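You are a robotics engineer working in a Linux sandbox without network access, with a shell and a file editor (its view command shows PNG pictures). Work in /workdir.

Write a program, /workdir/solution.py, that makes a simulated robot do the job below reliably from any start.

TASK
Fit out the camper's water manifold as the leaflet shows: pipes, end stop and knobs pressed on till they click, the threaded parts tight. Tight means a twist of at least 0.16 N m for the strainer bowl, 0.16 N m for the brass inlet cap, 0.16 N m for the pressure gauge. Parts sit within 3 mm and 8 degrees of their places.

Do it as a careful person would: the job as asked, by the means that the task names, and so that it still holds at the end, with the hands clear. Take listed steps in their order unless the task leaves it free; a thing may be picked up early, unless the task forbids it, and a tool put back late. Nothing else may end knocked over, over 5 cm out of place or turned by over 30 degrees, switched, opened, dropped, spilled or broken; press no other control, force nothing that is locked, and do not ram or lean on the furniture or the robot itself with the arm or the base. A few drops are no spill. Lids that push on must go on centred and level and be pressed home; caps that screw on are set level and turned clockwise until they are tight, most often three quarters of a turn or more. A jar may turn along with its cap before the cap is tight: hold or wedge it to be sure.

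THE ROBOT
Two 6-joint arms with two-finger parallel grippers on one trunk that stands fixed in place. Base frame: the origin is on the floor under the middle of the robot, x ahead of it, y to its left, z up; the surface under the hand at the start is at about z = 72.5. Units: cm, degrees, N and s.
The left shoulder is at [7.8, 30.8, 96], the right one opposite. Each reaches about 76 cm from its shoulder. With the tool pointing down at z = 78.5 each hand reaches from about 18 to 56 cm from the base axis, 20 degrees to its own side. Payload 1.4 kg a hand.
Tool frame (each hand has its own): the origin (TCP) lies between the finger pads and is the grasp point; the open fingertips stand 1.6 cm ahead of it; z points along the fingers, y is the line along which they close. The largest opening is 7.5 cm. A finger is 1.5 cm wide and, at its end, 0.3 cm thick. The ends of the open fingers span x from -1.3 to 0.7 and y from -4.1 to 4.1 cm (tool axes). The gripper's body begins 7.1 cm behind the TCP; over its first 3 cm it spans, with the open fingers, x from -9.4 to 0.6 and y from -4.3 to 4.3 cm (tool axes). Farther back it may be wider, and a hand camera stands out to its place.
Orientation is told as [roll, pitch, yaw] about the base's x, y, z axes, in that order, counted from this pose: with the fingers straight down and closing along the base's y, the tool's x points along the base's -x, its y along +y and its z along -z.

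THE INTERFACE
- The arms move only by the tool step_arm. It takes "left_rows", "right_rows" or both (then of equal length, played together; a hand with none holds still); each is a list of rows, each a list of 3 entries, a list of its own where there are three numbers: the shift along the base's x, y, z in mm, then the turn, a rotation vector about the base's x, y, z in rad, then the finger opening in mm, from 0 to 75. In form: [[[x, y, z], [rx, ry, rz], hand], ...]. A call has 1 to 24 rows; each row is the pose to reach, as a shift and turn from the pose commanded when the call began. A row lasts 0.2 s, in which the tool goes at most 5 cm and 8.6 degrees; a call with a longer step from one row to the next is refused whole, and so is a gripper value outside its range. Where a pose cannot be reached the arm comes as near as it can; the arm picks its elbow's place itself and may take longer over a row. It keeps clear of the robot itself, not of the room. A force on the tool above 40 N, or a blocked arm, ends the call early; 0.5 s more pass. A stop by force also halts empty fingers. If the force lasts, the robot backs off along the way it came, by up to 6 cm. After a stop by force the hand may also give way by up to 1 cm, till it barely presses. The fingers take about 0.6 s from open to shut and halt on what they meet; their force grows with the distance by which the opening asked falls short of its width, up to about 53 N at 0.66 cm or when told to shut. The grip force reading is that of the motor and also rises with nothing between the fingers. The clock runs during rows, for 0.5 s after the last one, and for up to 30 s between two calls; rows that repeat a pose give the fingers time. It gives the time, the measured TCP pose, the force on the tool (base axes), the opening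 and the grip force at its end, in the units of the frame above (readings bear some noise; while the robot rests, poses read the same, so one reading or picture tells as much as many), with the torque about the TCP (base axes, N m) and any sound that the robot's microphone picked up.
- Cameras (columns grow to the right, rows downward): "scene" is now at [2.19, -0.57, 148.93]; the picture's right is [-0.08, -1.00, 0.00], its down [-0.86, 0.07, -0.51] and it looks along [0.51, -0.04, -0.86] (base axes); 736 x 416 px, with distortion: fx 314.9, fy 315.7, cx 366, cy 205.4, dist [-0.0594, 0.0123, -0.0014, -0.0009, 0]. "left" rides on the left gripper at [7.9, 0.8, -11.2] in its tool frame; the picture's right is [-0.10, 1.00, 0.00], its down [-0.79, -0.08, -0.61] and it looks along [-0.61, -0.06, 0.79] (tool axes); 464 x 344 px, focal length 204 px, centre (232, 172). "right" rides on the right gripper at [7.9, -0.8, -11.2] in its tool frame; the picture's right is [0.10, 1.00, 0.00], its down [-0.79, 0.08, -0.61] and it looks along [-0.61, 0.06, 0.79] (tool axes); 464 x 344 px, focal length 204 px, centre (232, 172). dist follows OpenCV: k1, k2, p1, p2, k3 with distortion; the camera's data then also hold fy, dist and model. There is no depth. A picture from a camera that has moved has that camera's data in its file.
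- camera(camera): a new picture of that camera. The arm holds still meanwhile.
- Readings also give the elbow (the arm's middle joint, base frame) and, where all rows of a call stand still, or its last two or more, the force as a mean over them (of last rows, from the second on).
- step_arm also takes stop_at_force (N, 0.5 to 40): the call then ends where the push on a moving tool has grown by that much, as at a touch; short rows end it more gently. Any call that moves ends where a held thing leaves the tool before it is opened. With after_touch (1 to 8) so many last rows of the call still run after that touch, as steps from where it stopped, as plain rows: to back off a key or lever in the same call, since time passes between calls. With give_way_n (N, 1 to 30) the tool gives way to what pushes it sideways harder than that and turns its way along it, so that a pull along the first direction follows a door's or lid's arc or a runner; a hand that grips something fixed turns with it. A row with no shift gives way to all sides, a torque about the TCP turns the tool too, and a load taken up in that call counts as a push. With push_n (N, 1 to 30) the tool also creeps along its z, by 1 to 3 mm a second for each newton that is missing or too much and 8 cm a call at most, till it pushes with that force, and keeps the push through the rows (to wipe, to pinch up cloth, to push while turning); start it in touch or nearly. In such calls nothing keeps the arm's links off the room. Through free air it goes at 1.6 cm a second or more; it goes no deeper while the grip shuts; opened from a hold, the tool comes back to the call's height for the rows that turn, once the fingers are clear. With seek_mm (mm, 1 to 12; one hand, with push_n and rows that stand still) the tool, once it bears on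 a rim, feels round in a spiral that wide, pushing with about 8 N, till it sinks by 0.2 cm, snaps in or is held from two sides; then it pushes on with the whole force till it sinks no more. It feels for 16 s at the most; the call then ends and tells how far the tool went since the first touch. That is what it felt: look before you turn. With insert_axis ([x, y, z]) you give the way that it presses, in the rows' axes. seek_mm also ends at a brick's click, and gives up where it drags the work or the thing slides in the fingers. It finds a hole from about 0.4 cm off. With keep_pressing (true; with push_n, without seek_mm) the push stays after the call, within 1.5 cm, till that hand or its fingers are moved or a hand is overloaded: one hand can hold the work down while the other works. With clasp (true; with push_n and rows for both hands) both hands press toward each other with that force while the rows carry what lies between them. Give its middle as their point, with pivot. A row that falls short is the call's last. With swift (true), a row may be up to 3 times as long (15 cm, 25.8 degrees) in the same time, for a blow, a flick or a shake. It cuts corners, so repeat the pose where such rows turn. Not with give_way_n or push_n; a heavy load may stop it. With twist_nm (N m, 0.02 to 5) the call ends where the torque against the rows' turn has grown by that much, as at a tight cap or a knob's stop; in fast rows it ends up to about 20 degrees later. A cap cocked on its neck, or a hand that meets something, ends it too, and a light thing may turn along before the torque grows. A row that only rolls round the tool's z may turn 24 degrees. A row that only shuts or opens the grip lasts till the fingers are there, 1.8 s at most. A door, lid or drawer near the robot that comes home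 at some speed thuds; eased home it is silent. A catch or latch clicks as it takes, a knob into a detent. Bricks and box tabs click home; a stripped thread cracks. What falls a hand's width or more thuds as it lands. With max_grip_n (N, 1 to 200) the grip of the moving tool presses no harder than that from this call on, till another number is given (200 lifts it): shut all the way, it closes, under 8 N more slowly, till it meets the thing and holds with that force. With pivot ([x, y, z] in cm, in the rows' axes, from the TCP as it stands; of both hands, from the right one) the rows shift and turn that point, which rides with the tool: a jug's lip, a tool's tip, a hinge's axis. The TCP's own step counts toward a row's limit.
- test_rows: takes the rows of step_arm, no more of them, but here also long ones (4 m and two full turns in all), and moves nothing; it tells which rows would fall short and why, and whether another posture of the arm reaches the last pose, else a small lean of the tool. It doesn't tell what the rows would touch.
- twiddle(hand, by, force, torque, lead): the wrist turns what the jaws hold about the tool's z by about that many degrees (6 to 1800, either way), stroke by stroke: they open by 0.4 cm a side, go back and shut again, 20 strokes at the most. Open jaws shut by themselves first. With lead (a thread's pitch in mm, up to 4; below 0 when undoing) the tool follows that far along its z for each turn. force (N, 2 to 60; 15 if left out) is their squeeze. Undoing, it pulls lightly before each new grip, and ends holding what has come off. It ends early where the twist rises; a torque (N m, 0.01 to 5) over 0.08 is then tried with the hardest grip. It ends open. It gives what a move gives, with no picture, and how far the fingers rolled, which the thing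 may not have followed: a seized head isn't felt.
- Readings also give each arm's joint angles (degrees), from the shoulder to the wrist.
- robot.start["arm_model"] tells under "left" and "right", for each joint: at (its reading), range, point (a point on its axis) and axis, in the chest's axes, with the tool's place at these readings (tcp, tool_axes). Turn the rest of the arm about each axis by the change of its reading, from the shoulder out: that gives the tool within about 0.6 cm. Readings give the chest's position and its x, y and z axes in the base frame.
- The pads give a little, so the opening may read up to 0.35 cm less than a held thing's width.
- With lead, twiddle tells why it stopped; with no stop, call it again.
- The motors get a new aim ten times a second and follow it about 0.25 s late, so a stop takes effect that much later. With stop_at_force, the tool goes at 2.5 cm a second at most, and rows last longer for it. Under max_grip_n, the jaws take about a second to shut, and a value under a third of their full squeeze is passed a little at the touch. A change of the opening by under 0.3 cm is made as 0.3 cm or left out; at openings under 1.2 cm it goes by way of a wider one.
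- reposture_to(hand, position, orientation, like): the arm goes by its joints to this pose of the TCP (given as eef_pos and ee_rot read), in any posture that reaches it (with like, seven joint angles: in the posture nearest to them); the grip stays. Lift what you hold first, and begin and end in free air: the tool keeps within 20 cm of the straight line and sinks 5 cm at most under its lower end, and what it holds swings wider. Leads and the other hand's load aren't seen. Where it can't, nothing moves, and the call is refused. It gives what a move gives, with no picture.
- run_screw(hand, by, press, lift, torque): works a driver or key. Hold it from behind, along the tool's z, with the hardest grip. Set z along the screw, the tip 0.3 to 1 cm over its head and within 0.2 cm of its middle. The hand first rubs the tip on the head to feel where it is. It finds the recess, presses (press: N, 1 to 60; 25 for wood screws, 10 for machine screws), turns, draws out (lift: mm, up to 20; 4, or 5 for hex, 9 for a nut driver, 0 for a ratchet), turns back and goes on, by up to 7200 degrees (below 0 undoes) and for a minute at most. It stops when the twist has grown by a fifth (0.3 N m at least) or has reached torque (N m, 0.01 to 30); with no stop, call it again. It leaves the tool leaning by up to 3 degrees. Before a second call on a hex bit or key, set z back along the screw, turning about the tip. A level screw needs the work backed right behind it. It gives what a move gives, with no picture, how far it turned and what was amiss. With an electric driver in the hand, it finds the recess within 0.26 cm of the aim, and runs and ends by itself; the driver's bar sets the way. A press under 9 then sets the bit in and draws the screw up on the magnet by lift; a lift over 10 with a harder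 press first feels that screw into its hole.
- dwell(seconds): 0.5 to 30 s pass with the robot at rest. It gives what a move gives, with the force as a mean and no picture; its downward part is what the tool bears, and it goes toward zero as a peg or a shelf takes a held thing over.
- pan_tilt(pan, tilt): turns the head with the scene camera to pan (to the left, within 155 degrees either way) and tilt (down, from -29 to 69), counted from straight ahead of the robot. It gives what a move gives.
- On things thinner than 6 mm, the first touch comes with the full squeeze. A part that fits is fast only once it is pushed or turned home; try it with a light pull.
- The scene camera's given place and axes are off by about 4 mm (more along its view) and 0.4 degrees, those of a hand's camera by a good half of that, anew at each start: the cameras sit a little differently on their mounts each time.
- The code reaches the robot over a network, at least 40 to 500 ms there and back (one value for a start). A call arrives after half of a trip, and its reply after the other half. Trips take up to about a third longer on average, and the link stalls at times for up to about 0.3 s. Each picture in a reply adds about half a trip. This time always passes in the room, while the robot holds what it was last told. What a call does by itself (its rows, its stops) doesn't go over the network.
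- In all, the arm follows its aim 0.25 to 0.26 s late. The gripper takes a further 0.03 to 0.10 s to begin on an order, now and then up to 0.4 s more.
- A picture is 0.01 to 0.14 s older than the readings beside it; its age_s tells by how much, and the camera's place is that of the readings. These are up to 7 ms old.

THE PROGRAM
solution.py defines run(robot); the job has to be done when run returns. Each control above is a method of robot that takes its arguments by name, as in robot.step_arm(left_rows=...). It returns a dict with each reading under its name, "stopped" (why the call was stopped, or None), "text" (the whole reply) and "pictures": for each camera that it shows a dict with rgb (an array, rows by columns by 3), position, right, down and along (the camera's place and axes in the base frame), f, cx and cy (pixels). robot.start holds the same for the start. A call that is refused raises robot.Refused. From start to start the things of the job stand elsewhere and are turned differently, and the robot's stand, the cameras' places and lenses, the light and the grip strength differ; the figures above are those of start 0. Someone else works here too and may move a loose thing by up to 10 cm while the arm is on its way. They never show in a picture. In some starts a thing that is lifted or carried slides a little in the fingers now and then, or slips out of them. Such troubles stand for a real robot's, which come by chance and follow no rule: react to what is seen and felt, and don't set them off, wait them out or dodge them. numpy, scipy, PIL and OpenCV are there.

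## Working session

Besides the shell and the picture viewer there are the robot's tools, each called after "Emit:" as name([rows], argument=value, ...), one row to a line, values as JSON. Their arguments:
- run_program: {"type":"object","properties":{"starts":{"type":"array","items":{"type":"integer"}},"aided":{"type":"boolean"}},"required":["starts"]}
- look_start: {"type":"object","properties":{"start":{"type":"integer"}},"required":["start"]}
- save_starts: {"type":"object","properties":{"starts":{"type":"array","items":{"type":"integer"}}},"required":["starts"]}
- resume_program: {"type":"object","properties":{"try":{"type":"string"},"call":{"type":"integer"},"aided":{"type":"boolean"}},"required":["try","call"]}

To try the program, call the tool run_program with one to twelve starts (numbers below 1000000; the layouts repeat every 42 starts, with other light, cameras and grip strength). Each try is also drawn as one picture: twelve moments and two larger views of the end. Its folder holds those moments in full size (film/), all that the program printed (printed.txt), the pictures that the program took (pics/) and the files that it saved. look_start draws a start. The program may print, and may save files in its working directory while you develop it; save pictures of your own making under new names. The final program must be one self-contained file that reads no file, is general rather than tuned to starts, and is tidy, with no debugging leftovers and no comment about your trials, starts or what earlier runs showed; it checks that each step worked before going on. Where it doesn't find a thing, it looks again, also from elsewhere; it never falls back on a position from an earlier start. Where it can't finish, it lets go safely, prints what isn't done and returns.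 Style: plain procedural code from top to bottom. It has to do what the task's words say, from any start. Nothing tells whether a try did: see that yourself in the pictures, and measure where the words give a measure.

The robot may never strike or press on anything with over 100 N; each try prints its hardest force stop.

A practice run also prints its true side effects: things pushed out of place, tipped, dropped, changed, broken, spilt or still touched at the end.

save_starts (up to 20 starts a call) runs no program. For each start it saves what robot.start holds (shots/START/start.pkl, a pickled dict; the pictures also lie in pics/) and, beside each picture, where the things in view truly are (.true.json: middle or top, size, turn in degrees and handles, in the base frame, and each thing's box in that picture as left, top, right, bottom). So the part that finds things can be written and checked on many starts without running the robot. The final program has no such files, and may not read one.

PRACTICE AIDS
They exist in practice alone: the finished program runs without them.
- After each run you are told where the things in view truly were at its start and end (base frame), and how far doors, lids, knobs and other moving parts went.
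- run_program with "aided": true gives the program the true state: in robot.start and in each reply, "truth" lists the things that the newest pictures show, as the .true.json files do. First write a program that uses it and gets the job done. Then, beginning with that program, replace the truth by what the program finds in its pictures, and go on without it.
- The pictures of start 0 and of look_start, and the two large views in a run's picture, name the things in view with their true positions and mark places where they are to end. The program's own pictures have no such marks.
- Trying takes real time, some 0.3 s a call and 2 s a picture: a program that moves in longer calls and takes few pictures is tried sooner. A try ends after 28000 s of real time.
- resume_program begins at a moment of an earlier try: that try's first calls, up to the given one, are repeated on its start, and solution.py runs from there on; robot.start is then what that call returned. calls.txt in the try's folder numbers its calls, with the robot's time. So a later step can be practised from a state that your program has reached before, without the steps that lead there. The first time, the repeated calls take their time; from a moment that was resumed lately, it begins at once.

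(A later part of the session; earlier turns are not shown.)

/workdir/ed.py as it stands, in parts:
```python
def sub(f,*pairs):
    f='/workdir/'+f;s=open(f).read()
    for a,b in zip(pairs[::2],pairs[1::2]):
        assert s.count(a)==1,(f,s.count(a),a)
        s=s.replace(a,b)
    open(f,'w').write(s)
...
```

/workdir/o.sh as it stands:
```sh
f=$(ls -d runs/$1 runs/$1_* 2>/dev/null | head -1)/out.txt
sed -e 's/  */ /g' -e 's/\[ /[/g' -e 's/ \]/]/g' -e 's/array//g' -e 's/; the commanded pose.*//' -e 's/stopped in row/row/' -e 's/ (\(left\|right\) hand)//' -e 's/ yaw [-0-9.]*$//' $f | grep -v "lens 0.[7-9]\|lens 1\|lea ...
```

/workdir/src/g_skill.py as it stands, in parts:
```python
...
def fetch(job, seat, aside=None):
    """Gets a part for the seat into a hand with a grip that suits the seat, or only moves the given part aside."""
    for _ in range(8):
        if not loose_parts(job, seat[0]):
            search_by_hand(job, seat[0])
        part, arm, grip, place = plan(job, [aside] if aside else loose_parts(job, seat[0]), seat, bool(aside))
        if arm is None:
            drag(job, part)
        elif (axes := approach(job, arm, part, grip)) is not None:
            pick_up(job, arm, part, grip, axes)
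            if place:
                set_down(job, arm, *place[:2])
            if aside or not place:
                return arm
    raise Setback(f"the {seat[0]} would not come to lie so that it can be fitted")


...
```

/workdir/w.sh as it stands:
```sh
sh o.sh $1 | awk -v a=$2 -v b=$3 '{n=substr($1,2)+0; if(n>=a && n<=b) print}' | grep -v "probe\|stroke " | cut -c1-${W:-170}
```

Emit:
run_program(starts=[1032,108,150,1019,53,95], aided=true)

```text
start 1032: the program ran to its end; ended at 398 s after 102 calls; force stops 0; side effects: none; picture: runs/040_start1032/film.png
truly, at the start (base frame, cm): strainer screen middle [62.9, 27.0, 74.3], turned -74.0 degrees; blue pipe middle [41.6, -28.1, 76.3], turned -112.0 degrees; blue valve knob middle [43.3, 19.3, 73.6], turned 76.0 degrees; blue pipe middle [46.6, -30.1, 76.3], turned -112.0 degrees; blue valve knob middle [51.7, 23.0, 73.6], turned -101.0 degrees; red pipe middle [39.2, -34.2, 76.3], turned -112.0 degrees; red valve knob middle [37.8, 26.0, 73.6], turned -34.0 degrees; red pipe middle [44.2, -36.2, 76.3], turned -112.0 degrees; red valve knob middle [48.7, 34.1, 73.6], turned 29.0 degrees; end stop middle [66.6, -4.6, 73.5], turned -102.0 degrees; strainer bowl middle [39.9, 4.1, 74.7], turned -59.0 degrees; brass inlet cap middle [36.0, -16.3, 73.2], turned -41.0 degrees; pressure gauge middle [66.9, -20.1, 74.2], turned -38.0 degrees; parts board middle [45.4, -33.2, 73.5], turned -112.0 degrees; manifold panel middle [54.3, -2.0, 75.4], turned -90.0 degrees
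truly, at the end (base frame, cm): strainer screen middle [62.9, 27.0, 74.3], turned -74.0 degrees; blue pipe middle [41.6, -28.1, 76.3], turned -112.0 degrees; blue valve knob middle [43.3, 19.3, 73.6], turned 76.0 degrees; blue pipe middle [46.6, -30.1, 76.3], turned -112.0 degrees; blue valve knob middle [51.7, 23.0, 73.6], turned -101.0 degrees; red pipe middle [39.2, -34.2, 76.3], turned -112.0 degrees; red valve knob middle [37.8, 26.0, 73.6], turned -34.0 degrees; red pipe middle [44.2, -36.2, 76.3], turned -112.0 degrees; red valve knob middle [48.7, 34.1, 73.6], turned 29.0 degrees; end stop middle [58.3, -15.5, 78.0], turned -53.0 degrees; strainer bowl middle [39.9, 4.1, 74.7], turned -59.0 degrees; brass inlet cap middle [36.0, -16.3, 73.2], turned -41.0 degrees; pressure gauge middle [66.9, -20.1, 74.2], turned -38.0 degrees; manifold panel middle [54.3, -2.0, 75.4], turned -90.0 degrees; parts board middle [45.4, -33.2, 73.5], turned -112.0 degrees; leaflet middle [83.4, 8.8, 85.8], turned -87.0 degrees

start 108: the program ran to its end; ended at 275 s after 84 calls; force stops 0; side effects: none; picture: runs/040_start108/film.png
truly, at the start (base frame, cm): strainer screen middle [62.9, 27.0, 74.3], turned -74.0 degrees; blue pipe middle [41.6, -28.1, 76.3], turned -112.0 degrees; blue valve knob middle [43.3, 19.3, 73.6], turned 76.0 degrees; blue pipe middle [46.6, -30.1, 76.3], turned -112.0 degrees; blue valve knob middle [51.7, 23.0, 73.6], turned -101.0 degrees; red pipe middle [39.2, -34.2, 76.3], turned -112.0 degrees; red valve knob middle [37.8, 26.0, 73.6], turned -34.0 degrees; red pipe middle [44.2, -36.2, 76.3], turned -112.0 degrees; red valve knob middle [48.7, 34.1, 73.6], turned 29.0 degrees; end stop middle [66.6,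 -4.6, 73.5], turned -102.0 degrees; strainer bowl middle [39.9, 4.1, 74.7], turned -59.0 degrees; brass inlet cap middle [36.0, -16.3, 73.2], turned -41.0 degrees; pressure gauge middle [66.9, -20.1, 74.2], turned -38.0 degrees; parts board middle [45.4, -33.2, 73.5], turned -112.0 degrees; manifold panel middle [54.3, -2.0, 75.4], turned -90.0 degrees
truly, at the end (base frame, cm): strainer screen middle [62.9, 27.0, 74.3], turned -74.0 degrees; blue pipe middle [41.6, -28.1, 76.3], turned -112.0 degrees; blue valve knob middle [43.3, 19.3, 73.6], turned 76.0 degrees; blue pipe middle [46.6, -30.1, 76.3], turned -112.0 degrees; blue valve knob middle [51.7, 23.0, 73.6], turned -101.0 degrees; red pipe middle [39.2, -34.2, 76.3], turned -112.0 degrees; red valve knob middle [37.8, 26.0, 73.6], turned -34.0 degrees; red pipe middle [44.2, -36.2, 76.3], turned -112.0 degrees; red valve knob middle [48.7, 34.1, 73.6], turned 29.0 degrees; end stop middle [58.3, -15.5, 78.0], turned -57.0 degrees; strainer bowl middle [39.9, 4.1, 74.7], turned -59.0 degrees; brass inlet cap middle [36.0, -16.3, 73.2], turned -41.0 degrees; pressure gauge middle [66.9, -20.1, 74.2], turned -38.0 degrees; manifold panel middle [54.3, -2.0, 75.4], turned -90.0 degrees; parts board middle [45.4, -33.2, 73.5], turned -112.0 degrees; leaflet middle [83.4, 8.8, 85.8], turned -87.0 degrees

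start 150: the program ran to its end; ended at 360 s after 96 calls; force stops 0; side effects: none; picture: runs/040_start150/film.png
truly, at the start (base frame, cm): strainer screen middle [62.9, 27.0, 74.3], turned -74.0 degrees; blue pipe middle [41.6, -28.1, 76.3], turned -112.0 degrees; blue valve knob middle [43.3, 19.3, 73.6], turned 76.0 degrees; blue pipe middle [46.6, -30.1, 76.3], turned -112.0 degrees; blue valve knob middle [51.7, 23.0, 73.6], turned -101.0 degrees; red pipe middle [39.2, -34.2, 76.3], turned -112.0 degrees; red valve knob middle [37.8, 26.0, 73.6], turned -34.0 degrees; red pipe middle [44.2, -36.2, 76.3], turned -112.0 degrees; red valve knob middle [48.7, 34.1, 73.6], turned 29.0 degrees; end stop middle [66.6, -4.6, 73.5], turned -102.0 degrees; strainer bowl middle [39.9, 4.1, 74.7], turned -59.0 degrees; brass inlet cap middle [36.0, -16.3, 73.2], turned -41.0 degrees; pressure gauge middle [66.9, -20.1, 74.2], turned -38.0 degrees; manifold panel middle [54.3, -2.0, 75.4], turned -90.0 degrees; parts board middle [45.4, -33.2, 73.5], turned -112.0 degrees
truly, at the end (base frame, cm): strainer screen middle [62.9, 27.0, 74.3], turned -74.0 degrees; blue pipe middle [41.6, -28.1, 76.3], turned -112.0 degrees; blue valve knob middle [43.3, 19.3, 73.6], turned 76.0 degrees; blue pipe middle [46.6, -30.1, 76.3], turned -112.0 degrees; blue valve knob middle [51.7, 23.0, 73.6], turned -101.0 degrees; red pipe middle [39.2, -34.2, 76.3], turned -112.0 degrees; red valve knob middle [37.8, 26.0, 73.6], turned -34.0 degrees; red pipe middle [44.2, -36.2, 76.3], turned -112.0 degrees; red valve knob middle [48.7, 34.1, 73.6], turned 29.0 degrees; end stop middle [58.3, -15.5, 78.0], turned 129.0 degrees; strainer bowl middle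 [39.9, 4.1, 74.7], turned -59.0 degrees; brass inlet cap middle [36.0, -16.3, 73.2], turned -41.0 degrees; pressure gauge middle [66.9, -20.1, 74.2], turned -38.0 degrees; manifold panel middle [54.3, -2.0, 75.4], turned -90.0 degrees; parts board middle [45.4, -33.2, 73.5], turned -112.0 degrees; leaflet middle [83.4, 8.8, 85.8], turned -87.0 degrees

start 1019: the program ran to its end; ended at 481 s after 125 calls; force stops 0; side effects: none; picture: runs/040_start1019/film.png
truly, at the start (base frame, cm): strainer screen middle [35.5, 0.6, 74.3], turned -22.0 degrees; blue pipe middle [42.5, -19.3, 76.3], turned -63.0 degrees; blue valve knob middle [36.1, 33.5, 73.6], turned -35.0 degrees; blue pipe middle [47.3, -16.9, 76.3], turned -63.0 degrees; blue valve knob middle [47.5, 46.7, 73.6], turned -57.0 degrees; red pipe middle [45.4, -25.2, 76.3], turned -63.0 degrees; red valve knob middle [40.5, 21.4, 73.6], turned -155.0 degrees; red pipe middle [50.3, -22.7, 76.3], turned -63.0 degrees; red valve knob middle [56.2, 31.7, 73.6], turned 105.0 degrees; end stop middle [65.6, 0.7, 73.5], turned 122.0 degrees; strainer bowl middle [66.3, 45.0, 74.7], turned -136.0 degrees; brass inlet cap middle [33.5, -24.4, 73.2], turned 135.0 degrees; pressure gauge middle [65.3, -24.1, 74.2], turned 92.0 degrees; pump head middle [42.5, -55.0, 75.0], turned -90.0 degrees; manifold panel middle [54.4, 8.0, 75.4], turned -90.0 degrees; furred valve plate middle [54.5, -56.0, 73.1], turned -90.0 degrees
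truly, at the end (base frame, cm): strainer screen middle [35.5, 0.6, 74.3], turned -22.0 degrees; blue pipe middle [42.5, -19.3, 76.3], turned -63.0 degrees; blue pipe middle [47.3, -16.9, 76.3], turned -63.0 degrees; blue valve knob middle [47.5, 46.7, 73.6], turned -57.0 degrees; red pipe middle [45.4, -25.2, 76.3], turned -63.0 degrees; red valve knob middle [40.5, 21.4, 73.6], turned -155.0 degrees; red pipe middle [50.3, -22.7, 76.3], turned -63.0 degrees; red valve knob middle [56.2, 31.7, 73.6], turned 105.0 degrees; end stop middle [58.3, -5.5, 78.0], turned -57.0 degrees; strainer bowl middle [66.3, 45.0, 74.7], turned -136.0 degrees; brass inlet cap middle [33.5, -24.4, 73.2], turned 135.0 degrees; pressure gauge middle [65.3, -24.1, 74.2], turned 92.0 degrees; manifold panel middle [54.3, 8.0, 75.4], turned -90.0 degrees; parts board middle [48.8, -19.8, 73.5], turned -63.0 degrees; leaflet middle [80.0, 0.7, 85.8], turned -88.0 degrees; pump head middle [42.5, -55.0, 75.0], turned -90.0 degrees
Looking things over again, since the end stop would not come to lie so that it can be fitted.

start 53: the program ran to its end; ended at 363 s after 107 calls; force stops 0; side effects: none; picture: runs/040_start53/film.png
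truly, at the start (base frame, cm): strainer screen middle [35.5, 0.6, 74.3], turned -22.0 degrees; blue pipe middle [42.5, -19.3, 76.3], turned -63.0 degrees; blue valve knob middle [36.1, 33.5, 73.6], turned -35.0 degrees; blue pipe middle [47.3, -16.9, 76.3], turned -63.0 degrees; blue valve knob middle [47.5, 46.7, 73.6], turned -57.0 degrees; red pipe middle [45.4, -25.2, 76.3], turned -63.0 degrees; red valve knob middle [40.5, 21.4, 73.6], turned -155.0 degrees; red pipe middle [50.3, -22.7, 76.3], turned -63.0 degrees; red valve knob middle [56.2, 31.7, 73.6], turned 105.0 degrees; end stop middle [65.6, 0.7, 73.5], turned 122.0 degrees; strainer bowl middle [66.3, 45.0, 74.7], turned -136.0 degrees; brass inlet cap middle [33.5, -24.4, 73.2], turned 135.0 degrees; pressure gauge middle [65.3, -24.1, 74.2], turned 92.0 degrees; pump head middle [42.5, -55.0, 75.0], turned -90.0 degrees; furred valve plate middle [54.5, -56.0, 73.1], turned -90.0 degrees; pump motor middle [53.5, -72.0, 78.8], turned -90.0 degrees
truly, at the end (base frame, cm): strainer screen middle [35.5, 0.6, 74.3], turned -22.0 degrees; blue pipe middle [42.5, -19.3, 76.3], turned -63.0 degrees; blue pipe middle [47.3, -16.9, 76.3], turned -63.0 degrees; blue valve knob middle [47.5, 46.7, 73.6], turned -57.0 degrees; red pipe middle [45.4, -25.2, 76.3], turned -63.0 degrees; red valve knob middle [40.5, 21.4, 73.6], turned -155.0 degrees; red pipe middle [50.3, -22.7, 76.3], turned -63.0 degrees; red valve knob middle [56.2, 31.7, 73.6], turned 105.0 degrees; end stop middle [58.1, -5.5, 78.0], turned -7.0 degrees; strainer bowl middle [66.3, 45.0, 74.7], turned -136.0 degrees; brass inlet cap middle [33.5, -24.4, 73.2], turned 135.0 degrees; pressure gauge middle [65.3, -24.1, 74.2],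 turned 92.0 degrees; manifold panel middle [54.2, 8.0, 75.4], turned -90.0 degrees; parts board middle [48.8, -19.8, 73.5], turned -63.0 degrees; leaflet middle [80.0, 0.7, 85.8], turned -88.0 degrees; pump head middle [42.5, -55.0, 75.0], turned -90.0 degrees

start 95: the program ran to its end; ended at 419 s after 117 calls; force stops 0; side effects: none; picture: runs/040_start95/film.png
truly, at the start (base frame, cm): strainer screen middle [35.5, 0.6, 74.3], turned -22.0 degrees; blue pipe middle [42.5, -19.3, 76.3], turned -63.0 degrees; blue valve knob middle [36.1, 33.5, 73.6], turned -35.0 degrees; blue pipe middle [47.3, -16.9, 76.3], turned -63.0 degrees; blue valve knob middle [47.5, 46.7, 73.6], turned -57.0 degrees; red pipe middle [45.4, -25.2, 76.3], turned -63.0 degrees; red valve knob middle [40.5, 21.4, 73.6], turned -155.0 degrees; red pipe middle [50.3, -22.7, 76.3], turned -63.0 degrees; red valve knob middle [56.2, 31.7, 73.6], turned 105.0 degrees; end stop middle [65.6, 0.7, 73.5], turned 122.0 degrees; strainer bowl middle [66.3, 45.0, 74.7], turned -136.0 degrees; brass inlet cap middle [33.5, -24.4, 73.2], turned 135.0 degrees; pressure gauge middle [65.3, -24.1, 74.2], turned 92.0 degrees; pump head middle [42.5, -55.0, 75.0], turned -90.0 degrees; furred valve plate middle [54.5, -56.0, 73.1], turned -90.0 degrees; pump motor middle [53.5, -72.0, 78.8], turned -90.0 degrees
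truly, at the end (base frame, cm): strainer screen middle [35.5, 0.6, 74.3], turned -22.0 degrees; blue pipe middle [42.5, -19.3, 76.3], turned -63.0 degrees; blue pipe middle [47.3, -16.9, 76.3], turned -63.0 degrees; blue valve knob middle [47.5, 46.7, 73.6], turned -57.0 degrees; red pipe middle [45.4, -25.2, 76.3], turned -63.0 degrees; red valve knob middle [40.5, 21.4, 73.6], turned -155.0 degrees; red pipe middle [50.3, -22.7, 76.3], turned -63.0 degrees; red valve knob middle [56.2, 31.7, 73.6], turned 105.0 degrees; end stop middle [58.3, -5.5, 78.0], turned -121.0 degrees; strainer bowl middle [66.3, 45.0, 74.7], turned -136.0 degrees; brass inlet cap middle [33.5, -24.4, 73.2], turned 135.0 degrees; pressure gauge middle [65.3, -24.1, 74.2], turned 92.0 degrees; manifold panel middle [54.3, 8.0, 75.4], turned -90.0 degrees; parts board middle [48.8, -19.8, 73.5], turned -63.0 degrees; leaflet middle [80.0, 0.7, 85.8], turned -88.0 degrees; pump head middle [42.5, -55.0, 75.0], turned -90.0 degrees
```

```bash
cd /workdir && for s in 1019 1032; do echo == $s; W=130 sh w.sh 040_start$s 20 400 | grep "PLAN\|drag\|SETB\|low\|grasp\|entered"; done
```

```text
== 1019
[22] PLAN ('end stop', 4.0, -13.5) right phi 120 y 0.25 pad 7.29 pick 27.21 total 43.65 from [64.35 0.34] to (([37.06, -32.38, 73.
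[33] drag [-0.72 0.36 -0.02]
[34] drag [-0.88 0.25 0.16]
[44] drag [-0.65 0.12 -0.36]
[45] drag [-0.45 0.16 0.14]
[50] PLAN ('end stop', 4.0, -13.5) left phi 112 y 0.0 pad 2.45 pick 12.65 total 28.05 from [64.51 3.67] to (([41.06, 40.62, 73.26]
[54] PLAN ('end stop', 4.0, -13.5) left phi 116 y 0.0 pad 2.35 pick 13.15 total 28.62 from [64.37 3.91] to (([42. , 37.13, 73.26])
[57] PLAN ('end stop', 4.0, -13.5) left phi 112 y 0.0 pad 2.45 pick 12.61 total 27.88 from [64.48 3.89] to (([42. , 37.13, 73.26])
[64] low end stop ax [0.96 0.24 0.16] 0.69 by [0.06 -0. -0.45] 0.41 | err [1.6 -10.5 -0.7] tilt 81 71.8
[83] SETBACK the end stop would not come to lie so that it can be fitted
[86] PLAN ('end stop', 4.0, -13.5) left phi 56 y 0.0 pad 0.59 pick 2.04 total 9.88 from [41.58 36.74] to None
[93] low end stop ax [0.06 0.99 0.16] 0.73 by [0.44 0.65 1.46] 0.0 | err [5.9 -10.4 1.1] tilt 81 71.8
[111] entered 7 [1.25 0.24 -8.63]
== 1032
[22] PLAN ('end stop', 4.0, -13.5) right phi -84 y 0.0 pad 2.68 pick 15.73 total 28.28 from [67.34 -6.27] to (([40.62, -4.06, 73.2
[31] drag [-0.02 0.11 0.53]
[32] drag [-0.09 -0.02 0.07]
[34] PLAN ('end stop', 4.0, -13.5) right phi -180 y 1.0 pad 2.9 pick 12.17 total 26.76 from [65.79 -11.01] to (([47.62, -48.94, 73
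[43] drag [-0.21 -0.01 0.26]
[44] drag [-0.26 -0.08 -0.08]
[49] PLAN ('end stop', 4.0, -13.5) right phi -48 y 0.25 pad 3.58 pick 13.7 total 27.71 from [65.79 -10.8] to (([47.62, -48.94, 73.
[53] PLAN ('end stop', 4.0, -13.5) right phi -48 y 0.25 pad 3.58 pick 15.22 total 28.9 from [65.83 -11.27] to (([47.62, -48.94, 73
[60] low end stop ax [-0.88 0.45 0.13] 0.95 by [-0.22 -0.24 0.8] 0.0 | err [-1.3 -0.1 1.] tilt 81 71.7
[70] PLAN ('end stop', 4.0, -13.5) right phi -32 y 0.0 pad 0.39 pick 1.66 total 6.17 from [47.88 -49.18] to None
[77] low end stop ax [-0.82 0.55 0.14] 0.96 by [-0.2 -0.6 0.15] 0.0 | err [-4.4 -1. 3.] tilt 81 71.7
[89] entered 2 [-0.26 -1.69 -11.18]
```

```bash
cd /workdir && export OMP_NUM_THREADS=1 && python - <<'E'
from ed import *
sub('src/g_skill.py','''    for _ in range(8):
        if not loose_parts''','''    for _ in range(12):
        if not loose_parts''')
E
sh bx.sh; timeout 560 python mock.py 024_start9 | tail -3; cat fin.py
```

```text
calls 487 144 s; not on: []
"""Builds the final solution.py from src/ without the lines marked dev, and checks names."""
import glob,ast,re,builtins,sys
text=''.join(open(f).read() for f in sorted(glob.glob('/workdir/src/[a-z]_*.py')))
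text='\n'.join(l for l in text.split('\n') if not l.rstrip().endswith('# dev')).rstrip()+'\n'
text=re.sub(r'\n{4,}','\n\n\n',text)
open((sys.argv+['/workdir/tmp/final.py'])[1],'w').write(text)
tree=ast.parse(text);used={n.id for n in ast.walk(tree) if isinstance(n,ast.Name) and isinstance(n.ctx,ast.Load)}
top=set()
for n in tree.body:
    if isinstance(n,(ast.FunctionDef,ast.ClassDef)): top.add(n.name)
    elif isinstance(n,(ast.Import,ast.ImportFrom)): top|={a.asname or a.name for a in n.names}
    else: top|={m.id for m in ast.walk(n) if isinstance(m,ast.Name) and isinstance(m.ctx,ast.Store)}
print('unused',top-used-{'run'})
for f in tree.body:
    if isinstance(f,ast.FunctionDef):
        st={m.id for m in ast.walk(f) if isinstance(m,ast.Name) and isinstance(m.ctx,ast.Store)}|{m.arg for m in ast.walk(f) if isinstance(m,ast.arg)}|{m.name for m in ast.walk(f) if isinstance(m,ast.FunctionDef) and m is not f}
        ld={m.id for m in ast.walk(f) if isinstance(m,ast.Name) and isinstance(m.ctx,ast.Load)}
        if st-ld-{'_'}: print(f.name,'unused',st-ld-{'_'})
        if ld-st-top-set(dir(builtins)): print(f.name,'UNDEFINED',ld-st-top-set(dir(builtins)))
        if st&top-set('xyz'): print(f.name,'shadows',st&top)
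for i,l in enumerate(text.split('\n')):
    if len(l)>120: print('long',i+1,l)
print(len(text.split('\n')),'lines')
```

```bash
cd /workdir && grep -v "# dev" src/b_kin.py; grep -v "# dev" src/d_find.py | head -205
```

```text
# ---------------------------------------------------------------- the arms' kinematics and their errors

def shoulder(hand):
    return np.array([6.0, 30.0 * SIDE[hand], 96.0])


def bearing(hand, point):
    return np.arctan2(point[1] - shoulder(hand)[1], point[0] - shoulder(hand)[0])


def tool_axes(yaw, tilt):
    """The tool leaning forward by tilt in the direction yaw."""
    return turn(np.multiply.outer(yaw, UP)) @ turn([0, -tilt, 0]) @ TOOL_DOWN


def links(hand, q):
    """The places of the links' ends from the shoulder to the TCP, and the tool's axes."""
    turns, axes, points = turn(q[..., None] * JOINT_AXES), np.eye(3), [shoulder(hand)]
    for k, link in enumerate(LINKS):
        axes = axes @ turns[..., k, :, :]
        points.append(points[-1] + axes @ link)
    return np.array(points[1:]), axes @ TOOL_DOWN


def forward(hand, q):
    points, axes = links(hand, q)
    return points[-1], axes


def inverse(hand, tcp, axes, least_bend=0):
    """The joint angles for tool poses; beyond the arm's reach they are those of the stretched arm."""
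    x, y, z = np.moveaxis(tcp - axes @ TOOL_DOWN @ LINKS[5] - shoulder(hand), -1, 0)
    yaw = np.arctan2(y, x)
    m = np.moveaxis(turn(np.multiply.outer(-yaw, UP)) @ axes @ TOOL_DOWN, (-2, -1), (0, 1))
    pitch = np.arctan2(m[0, 2], m[2, 2])
    offset, upper, fore, wrist = norm(LINKS[:4])
    out, up = np.hypot(x, y) - offset + wrist * np.sin(pitch), z + wrist * np.cos(pitch)
    cosine = (out ** 2 + up ** 2 - upper ** 2 - fore ** 2) / (2 * upper * fore)
    bend = np.arccos(np.clip(cosine, -1, np.cos(least_bend)))
    lean = np.arctan2(out, up) - np.arctan2(fore * np.sin(bend), upper + fore * np.cos(bend))
    elbow = bend - np.arctan2(LINKS[2, 0], LINKS[2, 2])
    return np.stack([yaw, lean, elbow, pitch - lean - elbow, np.arcsin(np.clip(-m[1, 2], -1, 1)),
                     np.arctan2(m[1, 0], m[1, 1])], -1)


def read_pose(reply, hand):
    angles = Rotation.from_euler("xyz", reply[hand + "_ee_rot"], degrees=True)
    return np.array(reply[hand + "_eef_pos"]), angles.as_matrix() @ TOOL_DOWN


def new_arm(start, hand):
    """An arm's state. Its errors are: joint offsets (6), sag (3), shift of the tool (3), turn of the camera (3)."""
    tcp, axes = read_pose(start, hand)
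    picture = start["pictures"][hand]
    lens = axes.T @ (picture["position"] - tcp)
    lens_axes = axes.T @ np.array([picture["right"], picture["down"], picture["along"]]).T
    spread = np.r_[DEG * np.array([1.2, 2, 2.5, 3, 3, 4]), [0.15 * DEG] * 3, 0.9, 0.9, 0.4, [0.25 * DEG] * 3]
    return {"hand": hand, "opening": 7.5, "held": None, "parked": False, "calibrated": False,
            "aim": inverse(hand, tcp, axes), "aim known": False,
            "lens": lens, "given lens": lens, "lens axes": turn(turn_vector(lens_axes)),
            "errors": np.r_[np.zeros(6), DEG * np.array([0.15, 0.2, 0.45]), np.zeros(6)],
            "doubt": np.diag(spread ** 2), "play": np.zeros(15)}


def shortening(q):
    """By how much the elbow's bend shortens the arm."""
    return norm(LINKS[1:3]).sum() * (1 - np.cos((q[..., 2] + np.arctan2(LINKS[2, 0], LINKS[2, 2])) / 2))


def deviations(hand, q, errors):
    """By how much the true joint angles exceed the motors' readings q, and how far the tool is shifted besides.

    The joints have offsets and sag under load. A nearly stretched arm falls short, the more the larger its shift.
    """
    points, shift = links(hand, q)[0], errors[9:12]
    out = np.moveaxis(points[..., 0] * np.cos(q[..., 0]) + points[..., 1] * np.sin(q[..., 0]), 0, -1)
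    weights = np.triu([[0, 0.103, 0.054, 0.108, 0, 0.02]] * 3)
    torques = out @ weights.T - out[..., :3] * weights.sum(1) + 0.13
    along = unit(points[2] - points[0])
    shortfall = (along @ shift) ** 2 / (4 * shortening(q) + 0.5)
    return errors[:6] + (errors[6:9] * torques) @ np.eye(3, 6, 1), shift - shortfall[..., None] * along


def true_pose(arm, q, errors=None):
    """Where the tool truly is when the motors read q."""
    errors = arm["errors"] + arm["play"] if errors is None else errors
    offsets, shift = deviations(arm["hand"], q, errors)
    tcp, axes = forward(arm["hand"], q + offsets)
    return tcp + shift, axes @ turn(errors[12:])


def joints_for(arm, tcp, axes):
    """The motor readings at which the tool truly has this pose, or comes as near as it can."""
    hand, errors = arm["hand"], arm["errors"] + arm["play"]
    axes, least_bend = axes @ turn(-errors[12:]), np.sqrt((norm(errors[9:11]) + 0.4) / 13)
    q = inverse(hand, tcp - errors[9:12], axes, least_bend)
    for _ in range(3):
        offsets, shift = deviations(hand, q, errors)
        q = inverse(hand, tcp - shift, axes, least_bend + offsets[..., 2]) - offsets
    return np.clip(q, JOINT_LOW, JOINT_HIGH)


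def reach_to_spare(arm, q):
    """How much farther the arm can truly stretch when its motors read q."""
    return (shortening(q) - norm(arm["errors"][9:11]) / 2) ** 2 / shortening(q)


def joints_now(job, arm):
    return inverse(arm["hand"], *read_pose(job["reply"], arm["hand"]))


def pose_now(job, arm):
    return true_pose(arm, joints_now(job, arm))


def leaning(hand, q, point, force):
    """The joint angles to ask for so that the soft joints, held at q, push down at this point of the tool."""
    tcp, axes = forward(hand, q + 1e-4 * np.eye(7, 6))
    heights = (tcp + axes @ point)[:, 2]
    return q - force * 100 * (heights[:6] - heights[6]) / STIFFNESS


# ---------------------------------------------------------------- finding things by their colours and shapes

def likeness(image, colour, shading=0.45):
    """How much each pixel is like a colour, from 0 to 1, with much slack for shading."""
    tones, own = [np.log(np.maximum(values, 0) + 15.0) @ OPPONENT.T for values in (image, colour)]
    slack = [0.6, 0.045, 0.09] if colour == WOOD else np.hypot([shading, 0.05, 0.1], own * [0, 0.4, 0.4])
    return np.exp(-0.5 * (((tones - own) / slack) ** 2).sum(-1)).astype(np.float32)


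def on_map(layer, places):
    """The values of one of the table's maps at a two-dimensional array of places."""
    return sample(layer.astype(np.float32), 2 * (places - MAP[0, 0])[..., 1::-1])


def bare(job, view, pixels, without=None):
    """Which of these pixels should show wood, as far as is known."""
    drums, blocks = surroundings(job, without)
    colour = cast(view, pixels.reshape(-1, 2), np.vstack([drums, view["load"]]), blocks + view["blocks"])[1]
    inside = (np.abs(pixels - view["centre"]) < view["centre"] - 2).all(-1)
    return (colour == WOOD).all(1).reshape(inside.shape) & inside & (
        on_map(job["table"], on_level(view, pixels, TABLE)) > 0.5)


def balance(view, pixels):
    """Scales the picture's colours so that these pixels, most of them wood, have the colour of wood."""
    if pixels.size > 50:
        colours = sample(view["image"], pixels.reshape(-1, 1, 2))[:, 0]
        warmth = colours[:, 0] / np.maximum(colours[:, 2], 10)
        wood = np.median(colours[warmth >= 0.82 * np.percentile(warmth, 75)], axis=0)
        view["image"] *= np.clip(WOOD / np.maximum(wood, 1), 0.4, 2.5)


def best_placing(view, marks, xs, ys, yaws):
    """The place and turn on the table at which marks, each a picture and points, gather most, and their mean."""
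    places = np.array([[x, y, TABLE] for x in xs for y in ys])
    scores = np.array([sum(sample(image, project(view, places[:, None] + points @ turn(UP * yaw).T)).mean(1)
                           for image, points in marks) for yaw in yaws]) / len(marks)
    which, where = np.unravel_index(scores.argmax(), scores.shape)
    return places[where], turn(UP * yaws[which]), scores.max()


def find_panel(job, view):
    """Finds the panel in a picture from the head, and corrects the camera's height and lean by it."""
    origin, axes, _ = best_placing(view, ring_marks(view, np.zeros(3), np.eye(3), 2), np.arange(30, 80, 0.7),
                                   np.arange(-40, 40, 0.7), DEG * np.arange(-40, 41, 4))
    freedom = np.diag([2, 2, 0.5, 0.4 * DEG, 0.4 * DEG, 5 * DEG])
    rough = with_panel_moved(job, np.r_[origin - job["origin"], turn_vector(axes @ job["axes"].T)])
    amounts, _, share, _ = fit_panel(rough, view, freedom, (3, 2, 2, 1.5))
    motion = freedom @ amounts
    if share < 0.45:
        return False
    origin, axes = origin + LEVEL * motion[:3], turn(UP * motion[3:]) @ axes
    lean = turn(-LEVEL * motion[3:])
    view["at"], view["axes"] = origin + lean @ (view["at"] - origin - UP * motion[:3]), lean @ view["axes"]
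    change = np.r_[origin - job["origin"], turn_vector(axes @ job["axes"].T)]
    if norm(change * [1, 1, 0, 0, 0, PLATE[1]]) > 0.5:
        move_panel(job, change)
        job["drift"] = 0.3
    return True


def find_table(view):
    """The map of the table top."""
    wood = sample(likeness(view["image"], WOOD), project(view, MAP)) > 0.4
    labels = ndimage.label(ndimage.binary_opening(wood, iterations=2))[0]
    cells = np.argwhere(labels == 1 + np.bincount(labels.ravel())[1:].argmax())[:, ::-1].astype(np.int32)
    return cv2.fillConvexPoly(np.zeros(wood.shape, np.uint8), cv2.convexHull(cells), 1)


def find_leaflet(job, view):
    """The corners of the leaflet, whose white sheet begins along a line behind the panel."""
    paper, wood = [cv2.GaussianBlur(likeness(view["image"], colour), None, 0.8) for colour in (PAPER, WOOD)]
    line = np.linspace(LEAFLET[0], LEAFLET[1], 16)
    sides = np.vstack(np.linspace(LEAFLET[:2], LEAFLET[2:4], 12)[1:4])
    inward = np.vstack([np.tile([0.5, 0, 0], (16, 1)), sides * [0, -0.04, 0]])
    marks = [(paper, np.vstack([line, sides]) + inward), (wood, np.vstack([line, sides]) - inward)]
    origin, axes, _ = best_placing(view, marks, job["origin"][0] + np.arange(10, 36, 0.5),
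                                   job["origin"][1] + np.arange(-20, 20, 0.7), DEG * np.arange(-24, 25, 1.5))
    return origin + (LEAFLET * [1, 1.02, 1] - [0.2, 0, 0]) @ axes.T


def floor_under(job, spot):
    """The height of the level top under a spot: the parts board's or the table's."""
    on_board = (np.abs((spot - job["board"][0]) @ job["board"][1]) < BOARD)[:2].all()
    return TABLE + BOARD[2] * on_board


def ways_to_rest(job, kind, view, pixel, floor):
    """Each way in which a part may rest with its middle on this pixel's ray: foot, axis and the top it is on."""
    for axis in resting_axes(KINDS[kind].tilts, 20):
        half, board = axis * length_of(kind) / 2, TABLE + BOARD[2]
        in_hole = on_level(view, pixel, board - HOLE + half[2]) - half
        if kind.endswith("pipe") and axis[2] > 0.9 and floor_under(job, in_hole) == board:
            yield in_hole, axis, board
        else:
            yield on_level(view, pixel, floor + extent(kind, -axis[2]) + half[2]) - half, axis, floor


def match_parts(job, view, pixel, kinds, without=None):
    """Slides drawings of resting parts over the picture round a pixel. Returns each one where it scores best."""
    distance = norm(on_level(view, pixel, TABLE + 1.5) - view["at"])
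    close = dict(view, axes=swing(view["axes"][:, 2], rays(view, pixel)) @ view["axes"], f=5 * distance, centre=0)
    grid = np.moveaxis(np.mgrid[-32.0:33, -32:33][::-1], 0, -1)
    pixels = project(view, view["at"] + 30 * rays(close, grid))
    image = cv2.GaussianBlur(sample(view["image"], pixels), None, 0.6)
    clear = np.float32(ndimage.binary_erosion(bare(job, view, pixels, without), border_value=1))
    wood = likeness(image, WOOD)
    floor = floor_under(job, middle_of(without) if without else on_level(view, pixel, TABLE + BOARD[2] + 0.5))
    found = []
    for kind in kinds:
        drums = part_drums(kind, 0 * UP, UP)
        bores = BORE_SHADE * drums[drums[:, 7] > 0, 11:14]
        paints = {tuple(paint) for paint in (*drums[:, 8:14].reshape(-1, 3), *bores)}
        fits = {paint: likeness(image, paint, 1.0 if without else 0.45) for paint in paints - {STEEL[3:]}}
        fits = {paint: clear * like / (like + 2 * wood + 0.03) for paint, like in fits.items()}
        odd = clear * np.clip(1 - 2.5 * wood, 0, 1) * (0.3 + 0.7 * np.max(list(fits.values()), axis=0))
        for foot, axis, level in ways_to_rest(job, kind, view, pixel, floor) if np.sum(odd > 0.75) > 30 else ():
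            colour = cast(close, grid[11:-11, 11:-11].reshape(-1, 2), part_drums(kind, foot, axis),
                          [(np.array([[0, 0, 1, -level]]), WOOD)])[1].reshape(43, 43, 3)
            masks = {paint: np.float32((colour == paint).all(2)) for paint in fits}
            whole = sum(masks.values())
            hits = sum(cv2.matchTemplate(fits[paint], mask, cv2.TM_CCORR) for paint, mask in masks.items())
            area = cv2.matchTemplate(0.2 + 0.8 * clear, whole, cv2.TM_CCORR)
            spill = cv2.matchTemplate(odd, cv2.dilate(whole, np.ones((9, 9))) - whole, cv2.TM_CCORR)
            _, score, _, shift = cv2.minMaxLoc(hits / (area + spill + 10))
            score -= (0.02 if without else 0.07) * (abs(axis[2] - np.cos(KINDS[kind].tilts[0] * DEG)) > 0.01)
            half = axis * length_of(kind) / 2
            foot = on_level(close, np.subtract(shift, 11), (foot + half)[2]) - half
            found.append({"kind": kind, "foot": foot, "axis": axis, "score": score,
                          "state": "loose", "votes": [], "turned": 0, "done": False})
    return sorted(found, key=lambda part: -part["score"])


def odd_cells(job, view):
    """The map's cells where something unknown hides the wood."""
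    pixels = project(view, MAP)
    wood = likeness(cv2.GaussianBlur(view["image"], None, 0.7), WOOD)
    return (sample(wood, pixels) < 0.25) & ndimage.binary_erosion(bare(job, view, pixels))


def missing_kinds(job):
    kinds = [seat[0] for step in STEPS for seat in step]
    for part in job["parts"]:
        kinds.remove(part["kind"])
    return kinds


def find_parts(job, view):
    """Adds those of the missing parts that show in the picture, the best matches first."""
    nearby = np.abs(MAP[..., 1] - job["origin"][1]) < job["range"]
    heap = cv2.GaussianBlur(np.float32(odd_cells(job, view) & nearby), None, 1.5)
    found = []
    while heap.max() > 0.35 and len(found) < 9000:
        spot = MAP[np.unravel_index(heap.argmax(), heap.shape)]
        heap[norm(MAP - spot) < 2.8] = 0
        found += match_parts(job, view, project(view, spot), set(missing_kinds(job)))
    taken = []
    for part in sorted(found, key=lambda part: -part["score"]):
        if part["score"] > 0.33 and part["kind"] in missing_kinds(job):
            way = middle_of(part) - view["at"]
            if all(angle_between(way, other) * norm(way) > size for other, size in taken):
                taken.append((way, radius_of(part["kind"]) + 1))
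                job["parts"].append(part)


def find_board(job, view):
    """The origin and axes of the parts board, whose wood is lighter and more yellow than the table's."""
    tones = np.log((np.maximum(view["image"], 0) + 15) / np.add(WOOD, 15)) @ OPPONENT.T
    light = np.float32(np.clip(tones @ [2, 0, 4], 0, 1) * (likeness(view["image"], WOOD) > 0.05))
    rim = np.array([[x, y, 1] for x in np.linspace(-1, 1, 9) for y in np.linspace(-1, 1, 7) if 1 in (abs(x), abs(y))])
    origin, yaw = job["origin"], 0
    for spread, step in ((np.array([22, 50, 90 * DEG]), 1.3), (np.array([2, 2, 12 * DEG]), 0.2)):
        inward = np.array([1, 1, 0]) * max(step, 0.35)
        marks = [(light, rim * (BOARD - inward)), (1 - light, rim * (BOARD + inward))]
        ranges = [middle + np.arange(-half, half, size)
                  for middle, half, size in zip((*origin[:2], yaw), spread, (step, step, step / 8))]
        origin, axes, _ = best_placing(view, marks, *ranges)
        yaw = turn_vector(axes)[2]
    return origin, axes


def find_clutter(job, view):
    """Posts that stand for the larger unknown things on the table."""
    cells = ndimage.binary_opening(ndimage.binary_closing(odd_cells(job, view)), iterations=3)
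    spots = np.unique(np.round(MAP[cells & (norm(MAP - job["origin"]) < 70)] / 4), axis=0) * 4
    return np.reshape([post(x, y, TABLE, TABLE + 8, 2.5, DARK) for x, y, _ in spots], (-1, 18))


def take_picture(job, camera):
    reply = job["robot"].camera(camera=camera)
    return reply["pictures"][camera]


def look(job, arm):
    """A new picture from a hand, with the camera placed by the panel where that shows, and the colours balanced."""
    picture = take_picture(job, arm["hand"])
    anchored = locate_hand(job, arm, picture)
    view = hand_view(job, arm, picture)
    if not anchored and len(panel_edges(job, view)[0]) > 200:
        job["drift"] = 0.5 * arm["calibrated"]
        anchored = locate_hand(job, arm, picture, roughly=True) and locate_hand(job, arm, picture)
        view = hand_view(job, arm, picture)
    pixels = np.moveaxis(np.mgrid[0:2:0.06, 0:2:0.06], 0, -1) * view["centre"]
    balance(view, pixels[bare(job, view, pixels)])
    return dict(view, anchored=anchored)
```

```bash
cd /workdir && cp -r src src_041 && python fin.py /workdir/solution.py && grep -n "trace\|dev\b\|truth\|open(\|pickle\|ONLY" solution.py; python -c "import solution" && cp solution.py tmp/final_041.py
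```

```text
unused set()
run UNDEFINED {'setback'}
1819 lines
```

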